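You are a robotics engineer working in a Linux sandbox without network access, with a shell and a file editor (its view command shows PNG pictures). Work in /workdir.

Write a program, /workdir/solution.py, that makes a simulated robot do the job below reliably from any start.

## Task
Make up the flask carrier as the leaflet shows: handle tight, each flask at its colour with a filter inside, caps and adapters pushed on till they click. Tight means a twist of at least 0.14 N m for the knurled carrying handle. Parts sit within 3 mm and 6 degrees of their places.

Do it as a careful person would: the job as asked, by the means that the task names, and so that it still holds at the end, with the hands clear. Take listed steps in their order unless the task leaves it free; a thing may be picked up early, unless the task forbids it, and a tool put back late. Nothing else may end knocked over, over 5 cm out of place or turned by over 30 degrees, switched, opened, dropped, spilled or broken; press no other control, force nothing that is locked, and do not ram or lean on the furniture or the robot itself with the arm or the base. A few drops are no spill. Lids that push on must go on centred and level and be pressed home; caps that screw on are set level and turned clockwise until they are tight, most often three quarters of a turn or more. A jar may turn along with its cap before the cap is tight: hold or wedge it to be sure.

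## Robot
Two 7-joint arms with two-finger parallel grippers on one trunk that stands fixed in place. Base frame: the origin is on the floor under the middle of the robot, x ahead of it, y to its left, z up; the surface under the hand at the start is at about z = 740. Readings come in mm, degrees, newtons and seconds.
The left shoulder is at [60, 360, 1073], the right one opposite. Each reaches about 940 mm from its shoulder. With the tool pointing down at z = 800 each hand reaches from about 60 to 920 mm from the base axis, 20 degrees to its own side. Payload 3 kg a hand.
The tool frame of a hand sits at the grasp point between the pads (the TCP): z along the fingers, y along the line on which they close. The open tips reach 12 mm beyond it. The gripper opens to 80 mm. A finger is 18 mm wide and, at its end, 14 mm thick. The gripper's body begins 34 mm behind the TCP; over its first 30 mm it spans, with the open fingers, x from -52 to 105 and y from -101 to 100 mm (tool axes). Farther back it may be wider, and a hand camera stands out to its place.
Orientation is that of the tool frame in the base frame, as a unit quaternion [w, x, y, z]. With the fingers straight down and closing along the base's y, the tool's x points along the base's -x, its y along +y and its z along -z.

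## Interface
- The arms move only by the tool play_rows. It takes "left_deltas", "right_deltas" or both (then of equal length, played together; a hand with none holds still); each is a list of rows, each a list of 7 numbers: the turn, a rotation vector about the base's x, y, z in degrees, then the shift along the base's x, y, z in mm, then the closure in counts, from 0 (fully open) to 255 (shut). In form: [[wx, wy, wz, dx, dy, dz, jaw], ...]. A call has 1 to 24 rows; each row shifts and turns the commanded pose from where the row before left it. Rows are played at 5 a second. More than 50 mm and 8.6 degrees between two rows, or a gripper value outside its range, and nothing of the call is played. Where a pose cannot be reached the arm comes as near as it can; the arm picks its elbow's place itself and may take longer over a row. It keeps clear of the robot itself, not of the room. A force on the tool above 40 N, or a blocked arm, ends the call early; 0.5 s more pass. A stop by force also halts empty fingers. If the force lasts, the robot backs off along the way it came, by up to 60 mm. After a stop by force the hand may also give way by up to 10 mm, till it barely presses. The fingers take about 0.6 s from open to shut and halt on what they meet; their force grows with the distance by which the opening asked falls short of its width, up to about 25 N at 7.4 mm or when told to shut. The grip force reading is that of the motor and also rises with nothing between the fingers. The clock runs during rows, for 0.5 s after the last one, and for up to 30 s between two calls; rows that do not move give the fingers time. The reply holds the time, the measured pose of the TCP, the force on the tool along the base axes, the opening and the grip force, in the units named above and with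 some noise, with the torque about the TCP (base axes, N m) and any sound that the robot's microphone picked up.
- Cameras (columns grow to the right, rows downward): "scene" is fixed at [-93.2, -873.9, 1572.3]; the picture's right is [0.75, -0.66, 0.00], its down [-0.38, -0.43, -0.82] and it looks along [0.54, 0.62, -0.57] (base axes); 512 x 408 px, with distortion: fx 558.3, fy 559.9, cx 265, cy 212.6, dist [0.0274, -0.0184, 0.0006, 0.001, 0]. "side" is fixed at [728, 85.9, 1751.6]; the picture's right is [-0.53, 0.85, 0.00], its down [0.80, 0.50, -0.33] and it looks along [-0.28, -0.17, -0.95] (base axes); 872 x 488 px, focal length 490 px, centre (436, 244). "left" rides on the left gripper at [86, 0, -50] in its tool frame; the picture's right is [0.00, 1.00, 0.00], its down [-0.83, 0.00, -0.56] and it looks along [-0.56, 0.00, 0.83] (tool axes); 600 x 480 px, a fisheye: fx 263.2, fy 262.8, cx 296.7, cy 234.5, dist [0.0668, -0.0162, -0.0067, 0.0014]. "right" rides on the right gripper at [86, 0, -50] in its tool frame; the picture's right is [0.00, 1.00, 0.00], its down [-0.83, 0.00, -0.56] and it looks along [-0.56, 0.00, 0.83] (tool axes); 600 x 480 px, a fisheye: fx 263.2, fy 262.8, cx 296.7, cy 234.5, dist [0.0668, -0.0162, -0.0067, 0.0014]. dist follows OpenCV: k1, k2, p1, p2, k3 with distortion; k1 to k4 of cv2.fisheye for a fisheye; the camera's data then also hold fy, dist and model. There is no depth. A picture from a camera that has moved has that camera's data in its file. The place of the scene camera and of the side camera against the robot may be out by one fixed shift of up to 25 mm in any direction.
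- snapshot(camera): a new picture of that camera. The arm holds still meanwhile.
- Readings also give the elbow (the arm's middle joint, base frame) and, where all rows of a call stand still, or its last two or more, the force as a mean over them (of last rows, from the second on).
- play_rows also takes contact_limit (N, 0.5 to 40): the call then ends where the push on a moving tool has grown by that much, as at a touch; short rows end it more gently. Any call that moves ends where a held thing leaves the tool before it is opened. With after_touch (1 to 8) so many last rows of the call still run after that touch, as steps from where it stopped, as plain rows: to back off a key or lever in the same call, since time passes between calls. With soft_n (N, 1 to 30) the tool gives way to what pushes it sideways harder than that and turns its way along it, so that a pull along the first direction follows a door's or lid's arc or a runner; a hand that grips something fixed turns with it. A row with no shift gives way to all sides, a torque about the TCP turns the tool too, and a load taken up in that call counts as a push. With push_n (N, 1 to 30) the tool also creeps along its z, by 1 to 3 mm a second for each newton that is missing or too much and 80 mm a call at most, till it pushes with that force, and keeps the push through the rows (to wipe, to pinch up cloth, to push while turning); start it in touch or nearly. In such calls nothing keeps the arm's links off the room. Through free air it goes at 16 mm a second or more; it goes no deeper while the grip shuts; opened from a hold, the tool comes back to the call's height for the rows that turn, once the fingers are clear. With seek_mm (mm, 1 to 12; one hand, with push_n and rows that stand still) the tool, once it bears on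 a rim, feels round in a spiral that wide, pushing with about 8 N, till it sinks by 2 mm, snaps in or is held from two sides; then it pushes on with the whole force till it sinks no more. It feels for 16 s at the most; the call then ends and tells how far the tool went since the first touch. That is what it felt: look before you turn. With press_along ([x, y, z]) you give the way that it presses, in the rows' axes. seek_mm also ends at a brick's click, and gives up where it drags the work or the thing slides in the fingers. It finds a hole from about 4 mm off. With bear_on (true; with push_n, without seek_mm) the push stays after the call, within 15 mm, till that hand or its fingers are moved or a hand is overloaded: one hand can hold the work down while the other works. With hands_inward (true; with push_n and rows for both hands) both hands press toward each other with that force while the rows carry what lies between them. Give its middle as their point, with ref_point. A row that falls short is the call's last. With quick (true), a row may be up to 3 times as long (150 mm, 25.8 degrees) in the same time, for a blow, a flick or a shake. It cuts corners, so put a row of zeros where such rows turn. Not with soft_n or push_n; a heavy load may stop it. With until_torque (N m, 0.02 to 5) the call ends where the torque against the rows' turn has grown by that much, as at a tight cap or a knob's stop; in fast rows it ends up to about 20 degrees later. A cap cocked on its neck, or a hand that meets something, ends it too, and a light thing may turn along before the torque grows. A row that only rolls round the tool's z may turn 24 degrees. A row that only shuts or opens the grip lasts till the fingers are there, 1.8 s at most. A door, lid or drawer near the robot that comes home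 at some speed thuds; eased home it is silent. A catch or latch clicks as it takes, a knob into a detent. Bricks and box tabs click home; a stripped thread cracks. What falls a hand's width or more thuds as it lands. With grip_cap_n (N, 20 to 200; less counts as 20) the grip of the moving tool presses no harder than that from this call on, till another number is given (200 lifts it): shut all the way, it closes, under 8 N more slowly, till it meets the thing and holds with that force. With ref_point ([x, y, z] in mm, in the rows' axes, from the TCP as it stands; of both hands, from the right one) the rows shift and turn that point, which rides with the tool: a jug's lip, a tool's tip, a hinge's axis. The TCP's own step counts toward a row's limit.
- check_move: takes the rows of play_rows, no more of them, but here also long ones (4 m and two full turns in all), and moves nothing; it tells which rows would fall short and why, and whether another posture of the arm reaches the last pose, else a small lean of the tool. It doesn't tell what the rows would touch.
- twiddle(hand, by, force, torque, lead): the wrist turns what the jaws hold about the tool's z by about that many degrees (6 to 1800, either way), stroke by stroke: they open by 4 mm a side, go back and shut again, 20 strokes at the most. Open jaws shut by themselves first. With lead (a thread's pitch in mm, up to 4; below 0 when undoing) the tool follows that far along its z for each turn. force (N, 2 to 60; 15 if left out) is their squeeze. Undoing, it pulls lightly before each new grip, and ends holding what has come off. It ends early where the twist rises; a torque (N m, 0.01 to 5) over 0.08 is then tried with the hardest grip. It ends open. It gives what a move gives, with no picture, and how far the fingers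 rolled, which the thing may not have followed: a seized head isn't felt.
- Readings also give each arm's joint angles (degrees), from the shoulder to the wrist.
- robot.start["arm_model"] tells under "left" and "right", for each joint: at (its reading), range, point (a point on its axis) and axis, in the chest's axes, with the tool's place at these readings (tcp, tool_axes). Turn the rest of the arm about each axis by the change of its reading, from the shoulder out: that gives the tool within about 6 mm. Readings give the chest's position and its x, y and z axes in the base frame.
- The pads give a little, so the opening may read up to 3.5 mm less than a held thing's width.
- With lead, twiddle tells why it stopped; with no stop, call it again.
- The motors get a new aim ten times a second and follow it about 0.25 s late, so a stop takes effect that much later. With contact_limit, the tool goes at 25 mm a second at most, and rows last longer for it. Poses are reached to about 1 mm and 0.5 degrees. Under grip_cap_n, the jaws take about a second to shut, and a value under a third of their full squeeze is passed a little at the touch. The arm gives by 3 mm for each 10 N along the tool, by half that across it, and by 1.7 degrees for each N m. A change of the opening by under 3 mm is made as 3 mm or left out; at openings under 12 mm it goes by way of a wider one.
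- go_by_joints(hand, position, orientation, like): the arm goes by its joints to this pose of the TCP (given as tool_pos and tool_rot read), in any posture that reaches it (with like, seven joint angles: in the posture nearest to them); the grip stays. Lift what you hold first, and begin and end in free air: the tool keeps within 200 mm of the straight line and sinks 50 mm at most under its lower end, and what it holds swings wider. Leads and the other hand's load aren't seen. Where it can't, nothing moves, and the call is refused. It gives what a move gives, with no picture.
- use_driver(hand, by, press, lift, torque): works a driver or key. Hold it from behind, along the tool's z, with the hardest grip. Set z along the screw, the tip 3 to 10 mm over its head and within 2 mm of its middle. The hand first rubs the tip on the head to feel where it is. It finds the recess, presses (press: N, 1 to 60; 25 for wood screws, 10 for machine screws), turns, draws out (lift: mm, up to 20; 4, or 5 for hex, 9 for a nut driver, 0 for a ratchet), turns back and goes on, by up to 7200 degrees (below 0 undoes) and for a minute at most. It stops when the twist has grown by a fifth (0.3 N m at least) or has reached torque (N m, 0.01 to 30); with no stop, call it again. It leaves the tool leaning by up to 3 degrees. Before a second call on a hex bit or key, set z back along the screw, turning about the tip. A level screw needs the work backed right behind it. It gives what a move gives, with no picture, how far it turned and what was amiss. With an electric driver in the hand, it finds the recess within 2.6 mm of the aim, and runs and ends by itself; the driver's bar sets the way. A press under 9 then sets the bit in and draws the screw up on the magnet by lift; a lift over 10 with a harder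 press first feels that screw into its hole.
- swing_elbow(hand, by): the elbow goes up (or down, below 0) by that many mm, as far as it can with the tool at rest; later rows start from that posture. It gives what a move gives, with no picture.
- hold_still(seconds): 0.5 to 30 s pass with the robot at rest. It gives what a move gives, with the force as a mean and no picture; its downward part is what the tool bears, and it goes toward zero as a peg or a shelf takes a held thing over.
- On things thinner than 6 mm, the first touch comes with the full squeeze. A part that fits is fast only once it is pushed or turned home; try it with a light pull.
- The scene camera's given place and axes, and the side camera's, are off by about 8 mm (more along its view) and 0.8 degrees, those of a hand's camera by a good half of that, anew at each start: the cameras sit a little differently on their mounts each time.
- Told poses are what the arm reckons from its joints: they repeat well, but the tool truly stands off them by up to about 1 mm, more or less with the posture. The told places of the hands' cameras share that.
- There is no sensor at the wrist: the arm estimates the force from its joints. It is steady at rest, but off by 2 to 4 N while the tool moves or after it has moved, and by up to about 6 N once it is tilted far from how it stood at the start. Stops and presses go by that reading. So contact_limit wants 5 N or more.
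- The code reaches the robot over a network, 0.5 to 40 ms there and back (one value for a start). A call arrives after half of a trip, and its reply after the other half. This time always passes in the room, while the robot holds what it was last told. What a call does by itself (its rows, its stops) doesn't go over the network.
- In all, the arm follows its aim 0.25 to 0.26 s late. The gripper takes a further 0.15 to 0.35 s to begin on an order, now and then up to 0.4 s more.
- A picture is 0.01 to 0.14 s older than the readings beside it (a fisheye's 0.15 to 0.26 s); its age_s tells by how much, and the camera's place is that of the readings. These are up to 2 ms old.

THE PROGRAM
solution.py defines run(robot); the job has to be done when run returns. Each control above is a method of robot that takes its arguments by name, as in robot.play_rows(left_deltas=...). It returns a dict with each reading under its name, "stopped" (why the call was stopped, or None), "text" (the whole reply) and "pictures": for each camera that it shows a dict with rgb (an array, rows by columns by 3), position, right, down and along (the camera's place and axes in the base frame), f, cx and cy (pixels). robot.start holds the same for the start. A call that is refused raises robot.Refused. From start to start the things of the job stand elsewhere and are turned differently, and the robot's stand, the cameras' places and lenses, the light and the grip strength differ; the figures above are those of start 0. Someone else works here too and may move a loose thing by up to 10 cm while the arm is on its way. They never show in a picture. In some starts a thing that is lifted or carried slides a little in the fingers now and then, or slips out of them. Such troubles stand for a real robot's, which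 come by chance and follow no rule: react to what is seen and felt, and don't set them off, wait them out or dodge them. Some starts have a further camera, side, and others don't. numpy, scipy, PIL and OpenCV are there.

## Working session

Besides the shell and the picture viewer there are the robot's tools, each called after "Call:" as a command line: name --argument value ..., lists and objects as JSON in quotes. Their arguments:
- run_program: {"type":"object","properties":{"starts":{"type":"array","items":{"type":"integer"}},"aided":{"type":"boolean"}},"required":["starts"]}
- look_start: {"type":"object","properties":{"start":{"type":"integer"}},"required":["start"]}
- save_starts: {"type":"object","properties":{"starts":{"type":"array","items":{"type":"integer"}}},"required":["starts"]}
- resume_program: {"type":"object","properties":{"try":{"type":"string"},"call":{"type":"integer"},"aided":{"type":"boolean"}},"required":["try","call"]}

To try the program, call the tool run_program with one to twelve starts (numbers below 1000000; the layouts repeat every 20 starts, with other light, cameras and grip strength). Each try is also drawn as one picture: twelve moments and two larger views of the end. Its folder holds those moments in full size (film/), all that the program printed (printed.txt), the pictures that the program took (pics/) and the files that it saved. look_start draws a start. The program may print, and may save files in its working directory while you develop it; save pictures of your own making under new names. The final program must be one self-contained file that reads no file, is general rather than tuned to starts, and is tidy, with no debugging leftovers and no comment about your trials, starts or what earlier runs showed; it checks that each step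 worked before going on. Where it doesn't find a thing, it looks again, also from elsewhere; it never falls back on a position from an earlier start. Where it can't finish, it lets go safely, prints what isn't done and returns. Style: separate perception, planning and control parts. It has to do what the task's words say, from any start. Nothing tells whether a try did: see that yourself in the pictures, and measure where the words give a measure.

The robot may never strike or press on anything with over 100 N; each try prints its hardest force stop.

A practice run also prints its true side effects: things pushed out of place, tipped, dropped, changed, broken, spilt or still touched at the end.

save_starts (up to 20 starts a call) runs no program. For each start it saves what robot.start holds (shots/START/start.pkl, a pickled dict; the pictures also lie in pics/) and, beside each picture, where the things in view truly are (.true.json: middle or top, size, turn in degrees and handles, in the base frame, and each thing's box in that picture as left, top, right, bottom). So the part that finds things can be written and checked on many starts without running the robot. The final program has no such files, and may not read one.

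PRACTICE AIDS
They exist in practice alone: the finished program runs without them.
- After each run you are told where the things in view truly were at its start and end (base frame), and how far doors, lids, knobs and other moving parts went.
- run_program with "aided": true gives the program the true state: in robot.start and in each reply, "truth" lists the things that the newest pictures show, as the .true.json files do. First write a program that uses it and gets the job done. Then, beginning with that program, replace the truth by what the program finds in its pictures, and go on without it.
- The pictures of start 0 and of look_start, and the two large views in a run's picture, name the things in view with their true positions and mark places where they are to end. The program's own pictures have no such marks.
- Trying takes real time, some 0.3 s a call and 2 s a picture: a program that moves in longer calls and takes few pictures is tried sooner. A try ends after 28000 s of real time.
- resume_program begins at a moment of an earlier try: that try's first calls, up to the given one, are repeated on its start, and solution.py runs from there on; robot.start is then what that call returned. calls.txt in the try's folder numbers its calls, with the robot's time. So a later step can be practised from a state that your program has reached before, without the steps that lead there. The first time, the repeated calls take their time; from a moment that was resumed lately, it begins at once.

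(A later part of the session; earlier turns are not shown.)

```bash
cd /workdir && cat src/g_job.py
```

```text
# ======================================================================================
# The job
# ======================================================================================

STEPS = ([(HANDLE_KIND, None)] + [(FLASK_KINDS[colour], colour) for colour in COLOURS]
         + [(kind, colour) for kind in (FILTER_KIND, CAP_KIND, ADAPTER_KIND) for colour in COLOURS])
ATTEMPTS, ADJUSTMENTS = 16, 3  # for each step
OVERVIEW = pose((520, 0, 1010), DOWN)


def step_name(kind, colour):
    return f"{kind.name} at {colour}" if colour else kind.name


class Job:
    def __init__(self, robot):
        self.link = Link(robot)
        self.arms = {side: Arm(self.link, side) for side in SIDES}
        self.scene = Scene()
        self.planner = Planner(self.scene, self.arms)
        self.last_seen = {}  # by kind: where a part of it was when it went missing
        self.fastened, self.done = set(), set()  # the steps whose part is home, and those checked by eye too

    # ---- getting about

    def go(self, arm, end, opening=None):
        legs = self.planner.route(arm.side, end, opening)
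        if legs is None:
            raise Setback(f"no clear way for the {arm.side} hand")
        if opening:
            if len(legs) > 1 and opening > arm.opening + 5:
                arm.follow([legs.pop(0)])
            arm.set_jaws(opening)
        arm.follow(legs)

    def park(self, arm):
        rest = pose((400, 520 * SIDES[arm.side], 1080), DOWN)
        if not close(arm.pose, rest, 10, 10):
            self.go(arm, rest)

    def travel(self, arm, end, opening=None):
        """Takes a hand to a pose, with the other arm out of the way."""
        self.park(self.arms[other(arm.side)])
        self.go(arm, end, opening)

    def look_at(self, arm, target, distance, angles, lowest=0.0):
        """Views of a point from those of some directions, each a yaw and a slant, that the arm can take up."""
        self.park(self.arms[other(arm.side)])
        views = []
        for yaw, slant in angles:
            tool = self.planner.viewpoint(arm.side, target, distance, yaw, slant, lowest)
            if tool is not None:
                self.go(arm, tool, None if arm.part else 80.0)
                views.append(arm.look())
        return views

    def arm_near(self, point):
        return self.arms["left" if point[1] > 0 else "right"]

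    # ---- finding things

    def survey(self):
        """Finds the carrier, how each camera sits on its hand, and the things on either side of the carrier."""
        scene, start = self.scene, self.link.readings
        first = {side: View(arm.camera, start["pictures"][side], arm.pose, arm.opening) for side, arm in self.arms.items()}
        for side, sign in (("right", -1), ("left", 1)):
            arm = self.arms[side]
            self.travel(arm, OVERVIEW)
            overview = arm.look()
            find_pads(arm.camera, [overview, first[side]])
            self.locate_carrier(arm, [overview])
            centre = scene.carrier.pose[:3, 3]
            scene.leaflet = scene.leaflet or scene.find_fixture(
                LEAFLET, [R @ turn(Y, -60) for R in yaws(5, -25, 26)],
                centre[:2] + np.array([[170, -160], [430, 160]]), [overview], 0.25)
            views = self.look_at(arm, scene.carrier.middle, 290, [(-70 * sign, 30)], 950)
            aside = np.array([centre[0] + 10, 0.8 * centre[1] + 270 * sign, TABLE_Z])
            views += self.look_at(arm, aside, 320, [(0, 25), (0, 0), (-80 * sign, 30)], 950)
            scene.move_carrier(calibrate(arm.camera, [overview] + views, scene.carrier.pose))
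            self.take_stock(views[-3:] + [overview], aside)
        for kind in dict(STEPS):
            self.search(kind, thorough=False)

    def take_stock(self, views, spot):
        """Finds the tray with its parts, or else the mat with its own, round a spot."""
        scene, middles = self.scene, round_about(spot, 130)
        tray = None if scene.tray else scene.find_fixture(TRAY, yaws(2.5, -20, 21), middles, views, 0.33)
        if tray:
            scene.tray, kinds = tray, (HANDLE_KIND, FILTER_KIND, ADAPTER_KIND)
        else:
            scene.mat = scene.mat or scene.find_fixture(MAT, yaws(2.5, -20, 21), middles, views, 0.2)
            kinds = (CAP_KIND, *FLASK_KINDS.values())
        for kind in kinds:
            scene.discover(kind, views, round_about(tray.middle if tray else spot, 210), self.unused(kind))

    def locate_carrier(self, arm, views):
        """Finds the carrier in these views, or else in new ones from above the middle of the bench."""
        spots = grid((480, -150, TABLE_Z), (680, 150, TABLE_Z), 150.0)
        for spot in [None, *spots]:
            views = views if spot is None else self.look_at(arm, spot, 340, [(0, 15)], 1000)
            if views and self.scene.find_carrier(views, np.array([[380, -230], [780, 230]]), yaws(4)):
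                return
        raise Setback("the carrier was not found")

    def unused(self, kind):
        """How many parts of a kind should be lying loose."""
        open_steps = [step for step in STEPS if step[0] is kind and step not in self.scene.seated]
        return len(open_steps) - sum(bool(arm.part) and arm.part.kind is kind for arm in self.arms.values())

    def search(self, kind, thorough):
        """Looks for the missing parts of a kind: where one was last seen, then at other spots of the bench."""
        scene = self.scene
        home = (scene.mat if kind is CAP_KIND or kind in FLASK_KINDS.values() else scene.tray) or scene.carrier
        start = self.last_seen.get(kind, home.middle)
        spots = [start + offset for offset in ((0, 0, 0), (130, 0, 0), (-130, 0, 0))]
        if thorough:
            spots += sorted(grid((370, -440, 0), (770, 360, 0), 200.0), key=lambda spot: np.linalg.norm((spot - start)[:2]))
        for spot in spots:
            if len(scene.loose_of(kind)) >= self.unused(kind):
                return
            spot = np.array([*np.clip(spot[:2], *BENCH), TABLE_Z])
            arm = self.arm_near(spot)
            views = self.look_at(arm, spot, 270, [(0, 5), (-70 * SIDES[arm.side], 30), (40 * SIDES[arm.side], 30)], 930)
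            if len(views) > 1:
                scene.discover(kind, views, round_about(spot, 140), self.unused(kind))

    def lose(self, thing):
        """Notes that a part is no longer where it was."""
        self.last_seen[thing.kind] = thing.middle
        if thing in self.scene.loose:
            self.scene.loose.remove(thing)

    # ---- handling parts

    def choose(self, kind, seatable):
        """The loose part of a kind that is easiest to bring on, with the grasp for it."""
        self.search(kind, thorough=not self.scene.loose_of(kind))
        things = self.scene.loose_of(kind)
        options = [(thing, grasp) for thing in things if (grasp := self.planner.plan(thing, seatable))]
        if options:
            return min(options, key=lambda option: option[1].cost)
        for thing in things:
            self.lose(thing)
        raise Setback("no way to take it was found" if things else "it was not found")

    def pick(self, kind, colour):
        """Looks closely at a loose part, takes it and lifts it, unless it is only to be dragged. Gives the arm."""
        seatable = self.planner.seatable(kind, colour)
        thing, grasp = self.choose(kind, seatable)
        arm, views = self.arms[grasp.side], []
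        if thing.tilt > 10:
            facing = heading(-grasp.tool[:3, 0])
            views = self.look_at(arm, thing.middle, 170, [(facing - 70 * np.sign(facing), 30)])
        for _ in range(3):
            self.travel(arm, backed(grasp.tool, STANDOFF), grasp.opening)
            views = views[-1:] + [arm.look()]
            if not self.scene.confirm(thing, views):
                self.lose(thing)
                raise Setback("it is no longer where it was seen")
            grasp = self.planner.plan(thing, seatable, [arm.side], arm.pose)
            if grasp is None:
                raise Setback("it lies otherwise than it seemed to")
            if close(backed(grasp.tool, STANDOFF), arm.pose, 12, 8):
                break
        else:
            self.travel(arm, backed(grasp.tool, STANDOFF), grasp.opening)
        self.lose(thing)
        try:
            arm.take(thing, grasp)
            if grasp.grip not in kind.dragging_grips:
                out = shifted(arm.pose, 24 * (thing.pose[:3, 2] if thing.in_hole else Z))
                thing.in_hole = False
                arm.follow([[out, shifted(out, 30 * Z)]], 14.0)
        except Setback:
            self.planner.shunned.append(grasp.tool)
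            raise
        return arm

    def check_hold(self, arm, view):
        """Corrects by a view how the part sits in the hand."""
        self.scene.confirm_held(arm.part, arm.grip, view)
        arm.held = inverse(arm.pose) @ arm.part.pose

    def seating(self, arm, colour, present=None):
        """The tool pose at which the held part is in its place, or None if it is held in the wrong way for that."""
        kind = arm.part.kind
        found = arm.grip in kind.seating_grips and self.planner.seating(arm.side, kind, colour, arm.held, arm.grip.width, present)
        return found[1] if found else None

    def line_up(self, arm, colour):
        """Brings the held part just over its place, looking at both on the way. Gives how deep below the seat lies."""
        scene, part = self.scene, arm.part
        support, tool = scene.support(part.kind, colour), self.seating(arm, colour)
        self.travel(arm, shifted(tool, (part.kind.entry + 45) * Z))
        for rise in (part.kind.entry + 12, part.kind.entry + 6):
            view = arm.look()
            self.check_hold(arm, view)
            if not scene.confirm_carrier(view, [part]):
                arm.move(shifted(arm.pose, 60 * Z))
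                self.locate_carrier(arm, self.look_at(arm, scene.carrier.middle, 340, [(0, 15)], 1000))
                raise Setback("the carrier was not where it had been")
            if support is not scene.carrier:
                scene.confirm_support(support, view, part)
            tool = self.seating(arm, colour, arm.pose)
            if tool is None:
                arm.move(shifted(arm.pose, 40 * Z))
                raise Setback("it has shifted in the hand")
            arm.move(shifted(tool, rise * Z))
        arm.settle(shifted(tool, rise * Z))
        return arm.pose[2, 3] - tool[2, 3]

    def push_home(self, arm, colour, depth, extra_force=0.0):
        """Lowers the held part onto its seat and fastens it there. Gives how far above the seat it has stuck, or 0."""
        kind = arm.part.kind
        lowest, force, slack = {"rests": (kind.spare, 5.0, 2.5), "clicks": (-5.0, 20.0 + extra_force, 6.0),
                                "screws": (2.0, 3.5, 7.5)}[kind.fastening]
        height, clicked = arm.lower(depth, kind.entry, lowest, force)
        if not clicked and height > max(lowest, 0) + slack:
            return height
        if clicked or kind.fastening == "rests" or (kind.fastening == "screws" and arm.screw_down()):
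            self.fastened.add((kind, colour))
        return 0.0

    def leave(self, arm, part, colour):
        """Lets go of a part in its place, and checks that it is there, sits rightly and is fast."""
        scene, step = self.scene, (part.kind, colour)
        arm.let_go(arm.grip.width + 9)
        part.pose, scene.seated[step] = scene.goal(*step), part
        arm.move(backed(arm.pose, STANDOFF))
        views = [arm.look()]
        seen = scene.confirm_seated(part, views)
        if not seen or scene.flaw(part, colour):
            facing = heading(-arm.pose[:3, 0])
            views += self.look_at(arm, part.middle, 150, [(facing - side * np.sign(facing), 35) for side in (55, 110)])
            part.pose = scene.goal(*step)
            seen = scene.confirm_seated(part, views)
        if not seen and (part.kind.fastening == "rests" or step not in self.fastened):
            self.fastened.discard(step)
            del scene.seated[step]
            raise Setback("it is not in its place")
        flaw = scene.flaw(part, colour) if step in self.fastened else "it is not fast yet"
        if flaw:
            raise Setback(flaw)
        self.done.add(step)

    def seat(self, arm, colour):
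        """Puts the held part in its place."""
        part, depth = arm.part, self.line_up(arm, colour)
        hover = arm.pose
        height = self.push_home(arm, colour, depth)
        if height:
            arm.move(shifted(hover, 10 * Z), 10.0)
            raise Setback(f"it stuck {height:.0f} mm above its seat")
        self.leave(arm, part, colour)

    def adjust(self, kind, colour):
        """Takes a seated part anew, sets it straight and, unless it is fast, pushes or turns it home."""
        part, seatable = self.scene.seated[kind, colour], self.planner.seatable(kind, colour)
        grasps = [grasp for side in SIDES if (grasp := next(self.planner.grasps(side, part, seatable[side]), None))]
        if not grasps:
            raise Setback("no way to take it again was found")
        grasp = min(grasps, key=lambda option: option.cost)
        arm = self.arms[grasp.side]
        self.travel(arm, backed(grasp.tool, STANDOFF), grasp.opening)
        self.scene.confirm_seated(part, [arm.look()])
        grasp = next(self.planner.grasps(arm.side, part, {grasp.grip: 0.0}, arm.pose), grasp)
        arm.take(part, grasp)
        try:
            tool = self.seating(arm, colour, arm.pose)
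            if tool is not None:
                depth = arm.pose[2, 3] - tool[2, 3]
                arm.settle(shifted(tool, depth * Z))
                if kind.fastening == "rests" or (kind, colour) not in self.fastened:
                    self.push_home(arm, colour, depth, extra_force=8.0)
        finally:
            self.leave(arm, part, colour)

    def hand_over(self, giver, new_grips):
        """Passes the held part to the other hand in one of some grips (with costs). False if there is no way to."""
        part, taker = giver.part, self.arms[other(giver.side)]
        meeting = self.planner.handing(giver.side, part, giver.held, giver.grip, new_grips)
        if meeting is None:
            return False
        giving, grasp = meeting
        on_part = inverse(giving @ giver.held) @ grasp.tool
        self.travel(giver, giving)
        self.go(taker, backed(grasp.tool, STANDOFF + 50), grasp.opening)
        for _ in range(2):
            taker.move(backed(part.pose @ on_part, STANDOFF))
            self.scene.confirm_held(part, giver.grip, giver.look(), taker.look())
            giver.held = inverse(giver.pose) @ part.pose
        grasp.tool = part.pose @ on_part
        try:
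            taker.take(part, grasp)
        except Setback:
            taker.move(backed(taker.pose, 60))
            raise
        giver.let_go(giver.grip.width + 12)
        giver.move(backed(giver.pose, STANDOFF + 50))
        return True

    def set_down(self, arm, seatable=None):
        """Lays the held part down in the open; if seatable is given, so that it can go on. False if there is no way to."""
        part, tool = arm.part, self.planner.setting_down(arm.side, arm.part, arm.held, seatable)
        if tool is None:
            return False
        self.travel(arm, shifted(tool, 30 * Z))
        arm.creep(tool)
        self.let_lie(arm, 18.0)
        return True

    def let_lie(self, arm, play):
        """Lets go of the held part where it is."""
        self.scene.loose.append(arm.part)
        arm.let_go(arm.grip.width + play)
        arm.move(backed(arm.pose, STANDOFF))

    def bring_on(self, arm, colour):
        """Seats the held part if its grip allows that, and else prepares a better grip."""
        kind = arm.part.kind
        if arm.grip in kind.dragging_grips:
            shift = self.planner.dragging(arm.side, arm.part, arm.pose)
            if shift is not None:
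                arm.move(shifted(arm.pose, shift), 6.0)
            self.let_lie(arm, 7.0)
        elif self.seating(arm, colour) is not None:
            self.seat(arm, colour)
        else:
            self.check_hold(arm, arm.look())
            seatable = self.planner.seatable(kind, colour)
            if not (self.hand_over(arm, seatable[other(arm.side)]) or self.set_down(arm, seatable)
                    or self.hand_over(arm, dict.fromkeys(kind.passing_grips, 0.0)) or self.set_down(arm)):
                raise Setback("no way to change the grip on it was found")

    def attempt(self, kind, colour):
        """Takes a step a stage further."""
        if (kind, colour) in self.scene.seated:
            self.adjust(kind, colour)
            return
        arm = next((arm for arm in self.arms.values() if arm.part), None) or self.pick(kind, colour)
        part = arm.part
        try:
            self.bring_on(arm, colour)
        except Setback:
            if not any(arm.part for arm in self.arms.values()) and part not in self.scene.things():
                self.lose(part)
            raise

    def do_step(self, kind, colour):
        """Works on a step till it is done. A part that stays in doubt in its place is left for the report."""
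        step, adjustments = (kind, colour), 0
        self.planner.shunned.clear()
        for _ in range(ATTEMPTS):
            adjustments += step in self.scene.seated
            if step in self.done or adjustments > ADJUSTMENTS:
                break
            try:
                self.attempt(kind, colour)
            except Setback as setback:
                print(f"{step_name(kind, colour)}: {setback}")
        if step not in self.scene.seated:
            raise Setback(f"the {step_name(kind, colour)} could not be put in place")

    def finish(self):
        """Lays down what is still held and takes both hands clear."""
        for arm in self.arms.values():
            try:
                if arm.part:
                    self.set_down(arm)
                self.park(arm)
            except Setback as setback:
                print(f"While taking the {arm.side} hand clear: {setback}")


def run(robot):
    job = Job(robot)
    try:
        job.survey()
        for step in STEPS:
            job.do_step(*step)
    except Setback as setback:
        print(f"Stopping: {setback}")
    job.finish()
    left = [step_name(*step) for step in STEPS if step not in job.done]
    print("Not done: " + ", ".join(left) if left else "The carrier is made up.")
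```

```bash
cd /workdir && cat src/c_perception.py
```

```text
# ======================================================================================
# Perception
# ======================================================================================

DIRECTIONS = 8  # edge directions that the coarse search tells apart
PAINTS = {  # hue, how far it may stray, and the saturation from doubtful to sure
    "red": (2, 12, 0.40, 0.55), "blue": (216, 16, 0.42, 0.56), "yellow": (49, 14, 0.35, 0.55),
    "green": (138, 25, 0.33, 0.46), "brown": (12, 14, 0.18, 0.32), "mat": (208, 14, 0.12, 0.24),
    "pale red": (3, 18, 0.08, 0.22), "pale blue": (217, 16, 0.08, 0.20), "pale yellow": (51, 16, 0.08, 0.20),
    "pale green": (130, 32, 0.05, 0.15)}


class Camera:
    """A hand's fisheye. Mount is how it truly sits, against the place that the robot tells."""

    def __init__(self, picture):
        self.focal = np.array([picture["f"], picture["fy"]])
        self.centre = np.array([picture["cx"], picture["cy"]])
        self.distortion = np.array(picture["dist"], float)
        self.size = picture["rgb"].shape[1::-1]
        self.mount = np.eye(4)
        width, height = self.size
        pixels = np.stack(np.meshgrid(np.arange(1.5, width, 4), np.arange(1.5, height, 4)), -1)
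        flat = cv2.fisheye.undistortPoints(((pixels - self.centre) / self.focal).reshape(-1, 1, 2),
                                           np.eye(3), self.distortion).reshape(-1, 2)
        self.rays = unit(np.column_stack([flat, np.ones(len(flat))]))
        self.in_lens = np.linalg.norm(pixels - self.centre, axis=-1) < 0.485 * width

    def project(self, points):
        """Pixels of points given in the camera's own frame."""
        off_axis = np.hypot(points[..., 0], points[..., 1]) + 1e-9
        theta = np.minimum(np.arctan2(off_axis, points[..., 2]), 1.4)
        k, square = self.distortion, theta * theta
        scale = theta * (1 + square * (k[0] + square * (k[1] + square * (k[2] + square * k[3])))) / off_axis
        return points[..., :2] * scale[..., None] * self.focal + self.centre


class View:
    """One picture of a hand's camera, with the measures of edge and colour that are drawn from it."""

    def __init__(self, camera, picture, tool, opening):
        self.camera, self.tool, self.opening = camera, tool, opening
        axes = np.column_stack([picture["right"], picture["down"], picture["along"]])
        self.told = pose(picture["position"], Rotation.from_matrix(axes).as_matrix())
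        self.rgb = cv2.GaussianBlur(picture["rgb"].astype(np.float32), (0, 0), 0.8)
        self.tensor = self._edge_tensor()
        self.mask_hand()
        self._maps = {}

    def _edge_tensor(self):
        """Per pixel: xx, xy and yy of the colour gradient, and the least square that counts as an edge."""
        light = self.rgb.mean(axis=2, keepdims=True)
        channels = 2 * self.rgb - light
        gx, gy = (cv2.Scharr(channels, cv2.CV_32F, *order, scale=1 / 32) for order in ((1, 0), (0, 1)))
        floor = (0.5 + 0.016 * cv2.blur(light, (5, 5))) ** 2
        return np.dstack([(gx * gx).mean(axis=2), (gx * gy).mean(axis=2), (gy * gy).mean(axis=2), floor])

    def mask_hand(self):
        """Marks the pixels that show the room rather than the hand itself."""
        in_tool = inverse(self.tool) @ self.pose
        ends = apply(in_tool, 250 * self.camera.rays)
        boxes = HAND_BODY[:2] + fingers(self.opening)
        covered = np.any([box.hides(in_tool[:3, 3], ends, -1.0) for box in boxes], axis=0)
        free = self.camera.in_lens & ~covered.reshape(self.camera.in_lens.shape)
        free[[0, -1]] = free[:, [0, -1]] = False
        self.free = cv2.resize(free.astype(np.uint8), self.camera.size, interpolation=cv2.INTER_NEAREST) > 0

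    @property
    def pose(self):
        return self.told @ self.camera.mount

    @property
    def eye(self):
        return self.pose[:3, 3]

    def project(self, points):
        return self.camera.project(apply(inverse(self.pose), points))

    def index(self, pixels):
        """Where pixels lie in a flattened picture; those outside it go to its border."""
        width, height = self.camera.size
        whole = np.clip(pixels + 0.5, 0, (width - 1, height - 1)).astype(np.int32)
        return whole[..., 1] * width + whole[..., 0]

    def pixels_per_mm(self, points):
        return self.camera.focal[0] / np.linalg.norm(points.mean(axis=0) - self.eye)

    def hidden(self, points, others):
        """Whether points lie behind one of the other things."""
        hidden = np.zeros(len(points), bool)
        if len(points):
            sight, eye = points - self.eye, self.eye
            for other in others:
                toward = other.middle - eye
                nearest = np.clip(sight @ toward / np.sum(sight * sight, axis=1), 0, 1)[:, None] * sight
                if np.linalg.norm(nearest - toward, axis=1).min() < other.shape.reach:
                    back = inverse(other.pose)
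                    hidden |= other.shape.hides(apply(back, eye), apply(back, points), 0.5)
        return hidden

    def shows(self, points, others=()):
        """Whether points are in the picture and not behind the hand or one of the other things."""
        return self.free.ravel()[self.index(self.project(points))] & ~self.hidden(points, others)

    def normals(self, points, directions):
        along = unit(self.project(points + 0.5 * directions) - self.project(points - 0.5 * directions))
        return np.column_stack([-along[:, 1], along[:, 0]])

    def edge_maps(self):
        """For each direction of the normal, how clearly an edge lies at or next to each pixel."""
        if "edges" not in self._maps:
            angles = np.arange(DIRECTIONS) * np.pi / DIRECTIONS
            layers = [edge_strength(self.tensor, np.float32(np.cos(a)), np.float32(np.sin(a)))[1] for a in angles]
            self._maps["edges"] = np.array([cv2.GaussianBlur(layer, (0, 0), 1.0).ravel() for layer in layers], np.float16)
        return self._maps["edges"]

    def paint_map(self, paint):
        """How well (0 to 1) each pixel matches a paint."""
        if paint not in self._maps:
            hue, saturation, value = cv2.split(cv2.cvtColor(self.rgb, cv2.COLOR_RGB2HSV))
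            if paint == "black":
                match = ramp(value / np.median(value[self.free]), 0.67, 0.45)
            elif paint == "white":
                match = ramp(saturation, 0.28, 0.17)
            elif paint == "warm":  # steel and paper, against the cool colours of the bench and the block
                match = ramp(3 * self.rgb[..., 0] / (self.rgb.sum(axis=2) + 1), 0.93, 0.985)
            else:
                middle, stray, doubtful, sure = PAINTS[paint]
                match = ramp(np.abs(wrap(hue - middle)) / stray, 1.25, 0.75) * ramp(saturation, doubtful, sure)
            self._maps[paint] = match.ravel().astype(np.float16)
        return self._maps[paint]

    def edge_layers(self, points, directions):
        normals = self.normals(points, directions)
        return np.round(heading(normals) * DIRECTIONS / 180).astype(int) % DIRECTIONS

    def edge_peaks(self, pixels, normals, reach):
        """The edges that cross each normal within reach: their offsets in pixels and their strengths."""
        steps = np.arange(-reach - 1, reach + 2)
        spots = (pixels[:, None] + steps[:, None] * normals[:, None]).astype(np.float32)
        tensor = cv2.remap(self.tensor, spots, None, cv2.INTER_LINEAR, borderMode=cv2.BORDER_REPLICATE)
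        across, strength = edge_strength(tensor, normals[:, :1], normals[:, 1:])
        size = np.sqrt(across)
        before, here, after = size[:, :-2], size[:, 1:-1], size[:, 2:]
        peak = (here > before) & (here >= after)
        offsets = steps[1:-1] + peak * (after - before) / (2 * np.maximum(2 * here - before - after, 1e-6))
        return offsets, peak * strength[:, 1:-1] * np.sqrt(here / (size.max(axis=1, keepdims=True) + 1e-6))


def ramp(value, zero, one):
    return np.clip((value - zero) / (one - zero), 0, 1)


def edge_strength(tensor, nx, ny):
    """The squared gradient along a normal, and how clearly (0 to 1) that is an edge of this direction."""
    xx, xy, yy, floor = np.moveaxis(tensor, -1, 0)
    across = np.maximum(xx * nx * nx + 2 * xy * nx * ny + yy * ny * ny, 0)
    return across, across / (across + 4 * (xx + yy - across) + floor)


def edge_equations(view, points, directions, blur):
    """Matches model edges to the picture's edges within about blur pixels.

    Gives a function that tells how far each point crosses its edge for a small shift and turn in a given
    frame, how far it has to go, and the weight of that match.
    """
    pixels, normals = view.project(points), view.normals(points, directions)
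    offsets, strengths = view.edge_peaks(pixels, normals, int(np.ceil(2.5 * blur)) + 1)
    votes = strengths ** 2 * np.exp(-0.5 * (offsets / blur) ** 2)
    total = votes.sum(axis=1)
    error = (votes * offsets).sum(axis=1) / (total + 1e-9)
    per_mm = np.sum((view.project(points[:, None] + 0.05 * np.eye(3)) - pixels[:, None]) * normals[:, None], 2) / 0.05

    def slopes(frame):
        per_degree = np.radians(np.cross(points - frame[:3, 3], per_mm))
        return np.hstack([per_mm @ frame[:3, :3], per_degree @ frame[:3, :3]])

    return slopes, error, total / (total + 0.1) / (1 + blur ** 2)


def visible_contour(view, shape, T, others=()):
    points, directions = shape.contour(apply(inverse(T), view.eye))
    points, directions = apply(T, points), directions @ T[:3, :3].T
    shown = view.shows(points, others)
    return points[shown], directions[shown]


def visible_marks(view, shape, T, others=()):
    """The shape's marks of colour, with only the points that the camera sees."""
    eye = apply(inverse(T), view.eye)
    marks = [(paint, apply(T, points[~shape.hides(eye, points, 0.05)])) for paint, points in shape.marks]
    return [(paint, points[view.shows(points, others)]) for paint, points in marks]


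def likeness(edge, colour):
    return edge * (0.25 + 0.75 * colour)


def share_seen(view, shape, T, others=()):
    whole = shape.contour(apply(inverse(T), view.eye))[0]
    return view.shows(apply(T, whole), others).mean()


def quality(shape, T, views, others=()):
    """How well (0 to 1) the pictures show the shape at this pose."""
    edges, colours = [np.zeros(0)], []
    for view in views:
        points, directions = visible_contour(view, shape, T, others)
        if len(points) < 8:
            continue
        within = max(1.2, 0.8 * view.pixels_per_mm(points))
        offsets, strengths = view.edge_peaks(view.project(points), view.normals(points, directions), int(2 * within) + 1)
        edges.append((strengths * np.exp(-0.5 * (offsets / within) ** 2)).max(axis=1))
        for paint, spots in visible_marks(view, shape, T, others):
            colours.extend(view.paint_map(paint)[view.index(view.project(spots))])
    edges = np.concatenate(edges)
    enough = 0.35 * min(len(views), 3) * len(shape.contour(apply(inverse(T), views[0].eye))[0])
    return likeness(edges.sum() / max(len(edges), enough), np.mean(colours, dtype=float) if colours else 1.0)


class Probes:
    """Points on a shape at which the pictures are sampled to rate, roughly but fast, many poses near one pose."""

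    def __init__(self, shape, T, views, count, others=()):
        self.sets, self.count, self.painted = [], count, bool(shape.marks)
        for view in views:
            points, directions = shape.contour(apply(inverse(T), view.eye), streaks=True)
            points, directions = apply(T, points), directions @ T[:3, :3].T
            chosen = self._pick(view, points, count, others)
            self.sets.append((0, view, points[chosen], view.edge_layers(points[chosen], directions[chosen])))
            for paint, spots in shape.marks:
                spots = apply(T, spots[~shape.hides(apply(inverse(T), view.eye), spots, 0.05)])
                self.sets.append((1, view, spots[self._pick(view, spots, count // 3 // len(shape.marks) + 1, others)], paint))

    @staticmethod
    def _pick(view, points, count, others):
        chosen = np.unique(np.linspace(0, len(points) - 1, min(count, len(points))).astype(int))
        return chosen[~view.hidden(points[chosen], others)]

    def rate(self, move):
        """Ratings of a batch of poses; move takes points at the first pose to where they lie at each of them."""
        sums, counts = [0.0, 0.0], [0.3 * self.count, 0.1]
        for row, view, points, what in self.sets:
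            index = view.index(view.project(move(points)))
            values = view.paint_map(what)[index] if row else view.edge_maps()[what, index]
            free = view.free.ravel()[index]
            sums[row] += (values * free).sum(axis=1, dtype=np.float32)
            counts[row] += free.sum(axis=1)
        return likeness(sums[0] / counts[0], sums[1] / counts[1] if self.painted else 1.0)


def explore(shape, guess, views, slack, frame, others):
    """The best-rated step away from a guess, by drawing ever tighter batches of random steps."""
    random = np.random.default_rng(0)
    probes, origin, axes = Probes(shape, guess, views, 90, others), frame[:3, 3], frame[:3, :3]
    middle, scatter = np.zeros(6), np.diag(np.square(slack))
    for _ in range(6):
        steps = random.multivariate_normal(middle, scatter, 250)
        turns = Rotation.from_rotvec(steps[:, 3:] @ axes.T, degrees=True).as_matrix().transpose(0, 2, 1)
        ratings = probes.rate(lambda points: (points - origin) @ turns + (origin + steps[:, :3] @ axes.T)[:, None])
        best = steps[np.argsort(0.002 * np.sum(np.square(steps / slack), axis=1) - ratings)[:15]]
        middle, scatter = best.mean(axis=0), 0.8 * np.cov(best.T) + 0.2 * scatter
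    return middle


def fit(shape, guess, views, slack, frame=None, others=(), rough=False):
    """The pose near a guess at which the shape's edges lie best on those of the pictures.

    Slack is how far the guess may be off in shift and turn, along the axes of the frame and about its origin.
    A rough guess is first improved by a random search.
    """
    frame = pose(apply(guess, shape.middle)) if frame is None else frame
    prior = np.diag(1 / np.square(slack))
    step = explore(shape, guess, views, slack, frame, others) if rough else np.zeros(6)
    for within in np.geomspace(1.5 if rough else 2.2, 0.5, 7):
        T = frame @ twist(step) @ inverse(frame) @ guess
        matrix, vector = prior.copy(), -prior @ step
        for view in views:
            points, directions = visible_contour(view, shape, T, others)
            if len(points) < 8:
                continue
            slopes, error, weight = edge_equations(view, points, directions, max(0.8, within * view.pixels_per_mm(points)))
            slopes = slopes(shifted(frame, frame[:3, :3] @ step[:3]))
            weight *= min(0.3, 30 / len(points))  # errors along an edge are not independent
            matrix += slopes.T @ (weight[:, None] * slopes)
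            vector += slopes.T @ (weight * error)
        step += 1.3 * np.linalg.solve(matrix, vector)
    return frame @ twist(step) @ inverse(frame) @ guess


def candidates(shape, turns, places, views, most):
    """The likeliest poses of a shape that is turned in one of the given ways and rests on one of the places."""
    tile_of = np.unique((places[:, :2] - places[:, :2].min(axis=0)) // 130, axis=0, return_inverse=True)[1]
    found = []
    for tile, R in itertools.product(np.unique(tile_of), turns):
        here = places[tile_of == tile] - Z * ((shape.skin - shape.middle) @ R[2]).min()
        centre = here.mean(axis=0)
        for count, keep in ((14, max(100, len(here) // 12)), (60, 40)):
            probes = Probes(shape, pose(centre - R @ shape.middle, R), views, count)
            ratings = probes.rate(lambda points: points + (here - centre)[:, None])
            best = np.argsort(-ratings)[:keep]
            here, ratings = here[best], ratings[best]
        found += [(rating, place, R) for rating, place in zip(ratings, here)]
    kept = []
    for _, place, R in sorted(found, key=lambda entry: -entry[0])[:1500]:
        T = pose(place - R @ shape.middle, R)
        ends = apply(T, shape.skin[[0, -1]])
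        if all(np.linalg.norm(ends - other, axis=1).max() > 14 for _, other in kept):
            kept.append((T, ends))
            if len(kept) == most:
                break
    return [T for T, _ in kept]


def find_pads(camera, views):
    """A first guess of how a camera sits on its hand: the shift that brings the pads onto their edges."""
    shifts = grid([-16] * 3, [16] * 3, 1.5)
    score = -0.5 * np.sum(shifts ** 2, axis=1) / 80 ** 2
    for view in views:
        pads, along = pad_edges(view.opening)
        pads, along = apply(view.tool, pads[::2]), along[::2] @ view.tool[:3, :3].T
        pixels = camera.project(apply(inverse(view.told), pads) - shifts[:, None])
        score += view.edge_maps()[view.edge_layers(pads, along), view.index(pixels)].mean(axis=1) / len(views)
    camera.mount = pose(shifts[np.argmax(score)])
    for view in views:
        view.mask_hand()


def calibrate(camera, views, carrier):
    """Finds how a camera sits on its hand, from its own pads and from the carrier in several views.

    Gives the carrier's pose, which is found along with it.
    """
    prior = np.diag(1 / np.square([5.0] * 3 + [0.5] * 3 + [20.0] * 3))
    frame, flat = pose(carrier[:3, 3]), np.eye(6)[:, [0, 1, 5]]
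    total, T = np.concatenate([camera.mount[:3, 3], rotation_vector(camera.mount[:3, :3]), [0, 0, 0]]), carrier
    for blur in np.geomspace(4, 0.8, 16):
        matrix, vector = prior.copy(), -prior @ total
        for view in views:
            pads, along = pad_edges(view.opening)
            sights = [(*visible_contour(view, CARRIER, T), flat, blur),
                      (apply(view.tool, pads), along @ view.tool[:3, :3].T, 0 * flat, min(blur, 2.0))]
            for points, directions, moved, within in sights:
                if len(points) < 8:
                    continue
                slopes, error, weight = edge_equations(view, points, directions, within)
                slopes = np.hstack([-slopes(view.pose), slopes(frame) @ moved])
                matrix += slopes.T @ (weight[:, None] * slopes)
                vector += slopes.T @ (weight * error)
        total += np.linalg.solve(matrix, vector)
        camera.mount = twist(total[:6])
        T = frame @ twist(flat @ total[6:]) @ inverse(frame) @ carrier
    return T
```

```bash
cd /workdir && cat src/d_scene.py src/f_control.py
```

```text
FLAT = (4, 4, 0.01, 0.01, 0.01, 2)  # slack of a thing that can only slide and turn on the bench
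BENCH = np.array([[250.0, -580.0], [930.0, 470.0]])  # where the things of the job may be


def round_about(point, reach):
    """The part of the bench within reach of a point, as its two corners."""
    return np.clip([point[:2] - reach, point[:2] + reach], *BENCH)


def right_way_round(T, views, others):
    """Of an adapter's pose and the same turned end for end, the one whose flange is where the pictures show it."""
    def merit(U):
        flange = fit(FLANGE, U, views, np.ones(6), pose(apply(U, FLANGE.middle)), others)
        return quality(ADAPTER, U, views, others) + quality(FLANGE, flange, views, others)
    return max((T, fit(ADAPTER, T @ END_FOR_END, views, (1.5, 1.5, 1, 3, 3, 3), others=others, rough=True)), key=merit)


class Scene:
    """What is known of the bench: the carrier with what is seated on it, the loose parts, and the rest."""

    def __init__(self):
        self.carrier = self.tray = self.mat = self.leaflet = None
        self.loose = []
        self.seated = {}  # by (kind, colour of the well); the handle's colour is None

    def things(self, *without):
        everything = [self.carrier, self.tray, self.mat, self.leaflet, *self.loose, *self.seated.values()]
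        return [thing for thing in everything if thing is not None and thing not in without]

    def loose_of(self, kind):
        return [thing for thing in self.loose if thing.kind is kind]

    def stack(self, colour):
        """What is seated in one well, from the bottom up."""
        return [thing for (_, well), thing in self.seated.items() if well == colour]

    def support(self, kind, colour):
        """The thing that takes a part."""
        if kind is ADAPTER_KIND:
            return self.seated[CAP_KIND, colour]
        return self.seated[FLASK_KINDS[colour], colour] if kind in (FILTER_KIND, CAP_KIND) else self.carrier

    def goal(self, kind, colour):
        """Where a part belongs. Adapters lean away from the carrier's labels."""
        T, support = self.carrier.pose @ pose((WELL_X.get(colour, 0.0), 0, kind.seat)), self.support(kind, colour)
        if support is not self.carrier:
            T[:2, 3] = apply(support.pose, support.shape.solids[-1].b)[:2]
        return T

    def bench(self):
        """Two corners of the stretch round the fixtures that is sure to be bench."""
        fixtures = np.vstack([thing.skin for thing in (self.carrier, self.tray, self.mat) if thing])[:, :2]
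        return np.array([fixtures.min(axis=0) - (30, 150), fixtures.max(axis=0) + (100, 0)])

    def on_bench(self, points):
        low, high = self.bench()
        return ((points[:, :2] > low) & (points[:, :2] < high)).all(axis=1)

    def resting_places(self, corners, spacing):
        """A grid of points on the bench, the mat, the tray and the carrier."""
        places = grid((*corners[0], TABLE_Z), (*corners[1], TABLE_Z), spacing)
        for thing in (self.mat, self.tray, self.carrier):
            for solid in thing.shape.solids if thing else ():
                local = apply(inverse(thing.pose), places)
                local[:, 2] = solid.high[2] - 1
                places[solid.holds(local), 2] = TABLE_Z + solid.high[2]
        return places

    def find_fixture(self, shape, turns, corners, views, sure):
        """The carrier, the tray, the mat or the leaflet, or None."""
        places = grid((*corners[0], TABLE_Z), (*corners[1], TABLE_Z), 6.0 if shape in (CARRIER, LEAFLET) else 4.0)
        poses = [fit(shape, T, views, FLAT, rough=True) for T in candidates(shape, turns, places, views[:2], 4)]
        best = max(poses, key=lambda T: quality(shape, T, views))
        return Thing(shape, best) if quality(shape, best, views) >= sure else None

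    def move_carrier(self, T):
        change = T @ inverse(self.carrier.pose)
        for thing in (self.carrier, *self.seated.values()):
            thing.pose = rigid(change @ thing.pose)

    def find_carrier(self, views, corners, turns):
        found = self.find_fixture(CARRIER, turns, corners, views, 0.33)
        if found and self.carrier:
            self.move_carrier(found.pose)
        self.carrier = self.carrier or found
        return found is not None

    def confirm_carrier(self, view, held=()):
        """Corrects the carrier's pose by a new view. False if it is not there."""
        others = self.things(self.carrier) + list(held)
        T = fit(CARRIER, self.carrier.pose, [view], (1.5, 1.5, 0.01, 0.01, 0.01, 0.5), others=others)
        if quality(CARRIER, T, [view], others) < 0.3:
            return False
        self.move_carrier(T)
        return True

    def _standing_in_holes(self, kind, views):
        """Parts of this kind that stand in the block's holes, with their qualities."""
        if kind is HANDLE_KIND:
            guesses = [pose(HANDLE_HOLE)]
        else:
            guesses = [pose(hole - X, turn(Y, 4) @ turn(Z, -90)) for hole in ADAPTER_HOLES if kind is ADAPTER_KIND]
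        for guess in guesses if self.tray else ():
            thing = Thing(kind.shape, self.tray.pose @ guess, kind, in_hole=True)
            yield self._refit(thing, views, rough=True), thing

    def _refit(self, thing, views, rough=False, slack=None):
        """Fits a loose part to some views, as far as it can have shifted and turned where it lies."""
        others, frame = self.things(thing), None
        if thing.in_hole:
            slack, frame = (0.7, 0.7, 0.3, 1, 1, 4 if thing.kind is ADAPTER_KIND else 0.01), pose(thing.pose[:3, 3])
        thing.pose = fit(thing.shape, thing.pose, views, slack, frame, others, rough)
        if thing.kind is ADAPTER_KIND and not thing.in_hole:
            thing.pose = right_way_round(thing.pose, views, others)
        return quality(thing.shape, thing.pose, views, others)

    def _lying_about(self, kind, turns, views, corners, count):
        """Parts of this kind that may rest somewhere in one of the given ways, with their qualities."""
        upright = len(turns) == 1
        places = self.resting_places(corners, 2.5 if upright else 4.0)
        tilt = {FILTER_KIND: 12, CAP_KIND: 6}.get(kind, 0.3) if upright else 10
        slack = (2.5, 2.5, 3, tilt, tilt, 0.01 if upright else 6)
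        for T in candidates(kind.shape, turns, places, views[:3 if upright else 2], 4 + 3 * count):
            thing = Thing(kind.shape, T, kind)
            if not self._clashes(thing, 0.4):
                yield self._refit(thing, views, True, slack), thing

    def _clashes(self, thing, share):
        skin = thing.skin
        solid = [other for other in self.things(thing, self.mat) if not (thing.in_hole and other is self.tray)]
        twins = [other for other in self.loose_of(thing.kind) if np.linalg.norm(other.middle - thing.middle) < 16]
        return bool(twins) or any(other.holds(skin).mean() > share for other in solid)

    def discover(self, kind, views, corners, total, ways=None):
        """Adds loose parts of a kind, as some views show them, till there are so many. True if there are."""
        def missing():
            return total - len(self.loose_of(kind))
        for turns in [None] + kind.rests[:ways]:
            if missing() <= 0:
                break
            found = self._lying_about(kind, turns, views, corners, missing()) if turns else self._standing_in_holes(kind, views)
            for merit, thing in sorted(found, key=lambda entry: -entry[0]):
                if missing() > 0 and merit >= kind.sure and not self._clashes(thing, 0.15):
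                    self.loose.append(thing)
        return missing() <= 0

    def confirm(self, thing, views):
        """Corrects a loose part's pose by close views. False if it is no longer there."""
        spin = 0.01 if thing.kind is not ADAPTER_KIND and thing.tilt < 45 else 3
        tilt = 0.2 if thing.kind in FLASK_KINDS.values() and thing.tilt < 10 else 1.5 * len(views)
        trials = []
        for slip, favour in ((1.5, 1.15), (7.0, 1.0)):
            trial = Thing(thing.shape, thing.pose, thing.kind, thing.in_hole)
            self.loose[self.loose.index(thing)] = trial
            merit = self._refit(trial, views, slip > 2, (slip, slip, 0.8 * len(views), tilt, tilt, spin))
            self.loose[self.loose.index(trial)] = thing
            trials.append((merit * favour, merit, trial.pose))
        _, merit, T = max(trials, key=lambda entry: entry[0])
        if merit >= 0.8 * thing.kind.sure:
            thing.pose = T
        return merit >= 0.8 * thing.kind.sure

    def confirm_held(self, thing, grip, *views):
        """Corrects the pose of a part that may have slid, swung or rolled between the pads. The first view is its hand's."""
        others, hand, trials = self.things(thing), views[0].tool, []
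        narrowed = views[0].opening / grip.width if thing.kind.squash else 1.0
        squash = hand @ np.diag([1, narrowed, 1, 1]) @ inverse(hand)
        axis = thing.pose[:3, :3] @ grip.axis
        across = unit(np.cross(hand[:3, 1], axis))
        frame = pose(apply(thing.pose, grip.point), np.column_stack([across, np.cross(axis, across), axis]))
        roll = 4.0 if thing.kind is ADAPTER_KIND else 0.01
        for slack, favour in (((0.3, 0.2, 0.3, 0.3, 0.6, roll), 1.2), ((3, 0.3, 5, 1, 8, 2 * roll), 1.0)):
            T = fit(thing.shape, squash @ thing.pose, views, slack, frame, others, rough=favour == 1)
            merit = quality(thing.shape, T, views, others)
            trials.append((merit * favour, merit, T))
        _, merit, T = max(trials, key=lambda entry: entry[0])
        thing.pose = rigid(inverse(squash) @ T)
        return merit

    def confirm_support(self, thing, view, held):
        """Corrects by a view where a seated part stands in the play of its well."""
        others = self.things(thing) + [held]
        T = fit(thing.shape, thing.pose, [view], (1.2, 1.2, 0.2, 0.2, 0.2, 0.01), others=others)
        if quality(thing.shape, T, [view], others) >= 0.7 * thing.kind.sure:
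            thing.pose = T

    def confirm_seated(self, thing, views):
        """Measures how a part sits that has just been put in its place. False if it is not there."""
        others, trials = self.things(thing), []
        roll = 6.0 if thing.kind is ADAPTER_KIND else 0.01
        for slack, favour in (((1, 1, 0.6, 0.6, 0.6, roll), 1.25), ((1.5, 1.5, 4, 6, 6, 2 * roll), 1.0)):
            T = fit(thing.shape, thing.pose, views, slack, pose(thing.pose[:3, 3]), others, rough=favour == 1)
            merit = quality(thing.shape, T, views, others)
            trials.append((merit * favour, merit, T))
        _, merit, T = max(trials, key=lambda entry: entry[0])
        if merit >= 0.7 * thing.kind.sure:
            thing.pose = T
        return merit >= 0.7 * thing.kind.sure

    def flaw(self, thing, colour):
        """What is wrong with how a seated part sits, or None."""
        off = inverse(self.goal(thing.kind, colour)) @ thing.pose
        if abs(off[2, 3]) > 2.7:
            return f"it sits {off[2, 3]:.0f} mm too high"
        if thing.tilt > 4:
            return f"it leans by {thing.tilt:.0f} degrees"
        if thing.kind is ADAPTER_KIND and abs(heading(off[:3, 0])) > 2.5:
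            return f"it is turned by {heading(off[:3, 0]):.0f} degrees"
        return None


# ======================================================================================
# Control
# ======================================================================================

STILL = np.zeros(6)  # a row that does not move
GIVE = 0.3  # mm by which the arm gives along the tool for each newton
TIGHT = 0.14  # N m


class Setback(Exception):
    """A move or a step did not end as planned."""


class Link:
    """The robot, with its newest readings."""

    def __init__(self, robot):
        self.robot, self.readings = robot, robot.start

    def call(self, control, **arguments):
        try:
            self.readings = getattr(self.robot, control)(**arguments)
        except self.robot.Refused as refusal:
            raise Setback(f"the robot refused {control}: {refusal}") from refusal
        return self.readings["stopped"]


def rows_along(start, poses, stride):
    """Rows of turn and shift that lead from one pose through others, gently at both ends."""
    path = np.array([start, *poses])
    places, turns = path[:, :3, 3], Rotation.from_matrix(path[:, :3, :3])
    efforts = np.maximum(np.linalg.norm(np.diff(places, axis=0), axis=1) / stride,
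                         np.degrees((turns[1:] * turns[:-1].inv()).magnitude()) / 7.5)
    marks = np.cumsum([0, *(efforts + 1e-6)])
    paces = np.ones(int(np.ceil(marks[-1] + 1.2)) if marks[-1] > 0.2 else 1)
    paces[[0, -1]] = 0.4
    stations = np.minimum(np.cumsum([0, *paces]) / paces.sum() * marks[-1], marks[-1])
    places = np.column_stack([np.interp(stations, marks, column) for column in places.T])
    turns = Slerp(marks, turns)(stations)
    return list(np.hstack([(turns[1:] * turns[:-1].inv()).as_rotvec(degrees=True), np.diff(places, axis=0)]))


class Arm:
    """One arm with its hand and its camera. While it holds a part, held is that part's pose in the tool frame."""

    def __init__(self, link, side):
        start = link.readings
        self.link, self.side = link, side
        self.reach = Reach(side, start["arm_model"][side], np.array(start["chest position"]))
        self.camera = Camera(start["pictures"][side])
        self.jaw = 0
        self.part = self.grip = self.held = None

    def reading(self, name):
        return np.array(self.link.readings[f"{self.side}_{name}"], float)

    @property
    def pose(self):
        return pose(self.reading("tool_pos"), Rotation.from_quat(np.roll(self.reading("tool_rot"), -1)).as_matrix())

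    @property
    def opening(self):
        return float(self.reading("gripper_width"))

    def look(self):
        picture = self.link.robot.snapshot(camera=self.side)["pictures"][self.side]
        return View(self.camera, picture, self.pose, self.opening)

    def play(self, steps, **options):
        """Plays rows of turn and shift, and keeps track of the part in the hand. Gives why they were stopped, or None."""
        for first in range(0, len(steps), 24):
            rows = [[*map(float, step), self.jaw] for step in steps[first:first + 24]]
            stopped = self.link.call("play_rows", **{self.side + "_deltas": rows}, **options)
            if self.part:
                self.part.pose = self.pose @ self.held
                if stopped:
                    self.link.call("hold_still", seconds=0.8)
                if self.opening < 0.5 * self.grip.width:
                    self.part = None
                    raise Setback("the part slipped out of the hand")
            if stopped:
                return stopped
        return None

    def follow(self, legs, stride=45.0):
        """Goes along legs, each a list of poses, and makes sure that the last pose is reached."""
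        stride, start, end, steps = min(stride, 35.0) if self.part else stride, self.pose, legs[-1][-1], []
        for leg in legs:
            if not close(start, leg[-1], 0.2, 0.1):
                steps += rows_along(start, leg, stride)
                start = leg[-1]
        stopped = self.play(steps + [STILL])
        if not stopped and not close(self.pose, end, 3, 1.5):
            stopped = self.play(rows_along(self.pose, [end], 15.0) + [STILL])
        if stopped or not close(self.pose, end, 3, 1.5):
            raise Setback(f"the {self.side} arm did not get there: {stopped or 'it fell short'}")

    def move(self, end, stride=25.0):
        self.follow([[end]], stride)

    def settle(self, end):
        """Goes to a pose close by, as exactly as the arm can."""
        for _ in range(3):
            if not close(self.pose, end, 0.45, 0.25):
                self.move(end, 15.0)

    def creep(self, end):
        """Goes slowly to a pose, or till the hand touches something. Gives by how much it falls short."""
        way = unit(end[:3, 3] - self.pose[:3, 3])
        self.play(rows_along(self.pose, [end], 8.0) + [STILL], contact_limit=8.0)
        return (end[:3, 3] - self.pose[:3, 3]) @ way

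    def set_jaws(self, opening):
        """Asks for an opening; the fingers follow during the next rows."""
        self.jaw = int(round(255 * (1 - min(opening, 80.0) / 80)))

    def shut(self, opening=0.0):
        self.set_jaws(opening)
        self.play([STILL] * 3)

    def let_go(self, opening):
        self.part = None
        self.set_jaws(opening)
        self.play([STILL] * 3)

    def take(self, part, grasp):
        """From the standoff, goes round a part and shuts the fingers on it."""
        standoff = backed(grasp.tool, STANDOFF)
        self.set_jaws(grasp.opening)
        self.move(standoff)
        self.move(backed(grasp.tool, 28.0))
        self.settle(backed(grasp.tool, 28.0))
        short = self.creep(grasp.tool)
        end = backed(grasp.tool, short) if short > 1.2 else grasp.tool
        if short < 2.5:
            self.move(end)
            self.shut(grasp.grip.width * (1 - part.kind.squash) if part.kind.squash else 0.0)
            if -5.5 < self.opening - grasp.grip.width < 3.5:
                self.part, self.grip, self.held = part, grasp.grip, inverse(end) @ part.pose
                return
        found = f"the fingers shut to {self.opening:.0f} mm" if short < 2.5 else f"the hand touched {short:.0f} mm early"
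        self.let_go(grasp.opening)
        self.move(standoff)
        raise Setback(found)

    def feel(self, down):
        """Goes down by a small step. Gives the upward force on the tool there."""
        self.play([np.array([0, 0, 0, 0, 0, -down]), STILL, STILL])
        return self.reading("mean force")[2]

    def lower(self, depth, entry, lowest, force):
        """Feeds the held part step by step toward its seat, which lies so deep below.

        It ends where the part is as low as asked or bears with the force asked. Where the part fails to enter, it
        feels round for the opening once and else ends gently. Gives the height over the seat, and whether the part
        clicked there. The load is taken off again.
        """
        seat, clicked, sought = self.pose[2, 3] - depth, False, False
        unloaded, load = self.feel(1.5), 0.0
        for _ in range(60):
            height = self.pose[2, 3] - seat
            entering = height > entry - 4
            bears = load > min(force, 9.0 if entering else 14.0 if clicked else force)
            if height < lowest + 0.4 or (bears and (sought or not entering)):
                break
            step = 1.2 if load > 7 or height < max(lowest, 0) + 4 else 2.0 if entering or load > 4 else 3.5
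            if bears:
                self.play([STILL] * 2, push_n=5.0, seek_mm=4.5, press_along=[0, 0, -1])
                step, sought = 0.0, True
            load = self.feel(min(step, height - lowest)) - unloaded
            clicked |= "snap" in self.link.readings.get("heard", "") and self.pose[2, 3] - seat < 8
        if load > 3:
            self.feel(-GIVE * (load - 2))
        return height, clicked

    def twist_felt(self, count, enough=np.inf):
        """The torque about the vertical during some small clockwise turns, which end early once it is high enough."""
        readings = []
        while len(readings) < 3 or (len(readings) < count and np.mean(readings[-3:]) < enough):
            self.play([np.array([0, 0, -1.2, 0, 0, 0]), STILL])
            readings.append(self.reading("torque")[2])
        return np.mean(readings[-4:])

    def screw_down(self):
        """Turns the held handle clockwise till it bears well over the twist that counts as tight. True if it does."""
        opening, self.part = self.grip.width + 12, None
        for _ in range(4):
            if self.link.call("twiddle", hand=self.side, by=900, force=20, torque=0.2, lead=1.5):
                idle = self.twist_felt(5)
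                self.shut()
                borne = self.twist_felt(8, idle + 2 * TIGHT) - idle
                self.let_go(opening)
                if borne > 1.5 * TIGHT:
                    return True
        return False
```

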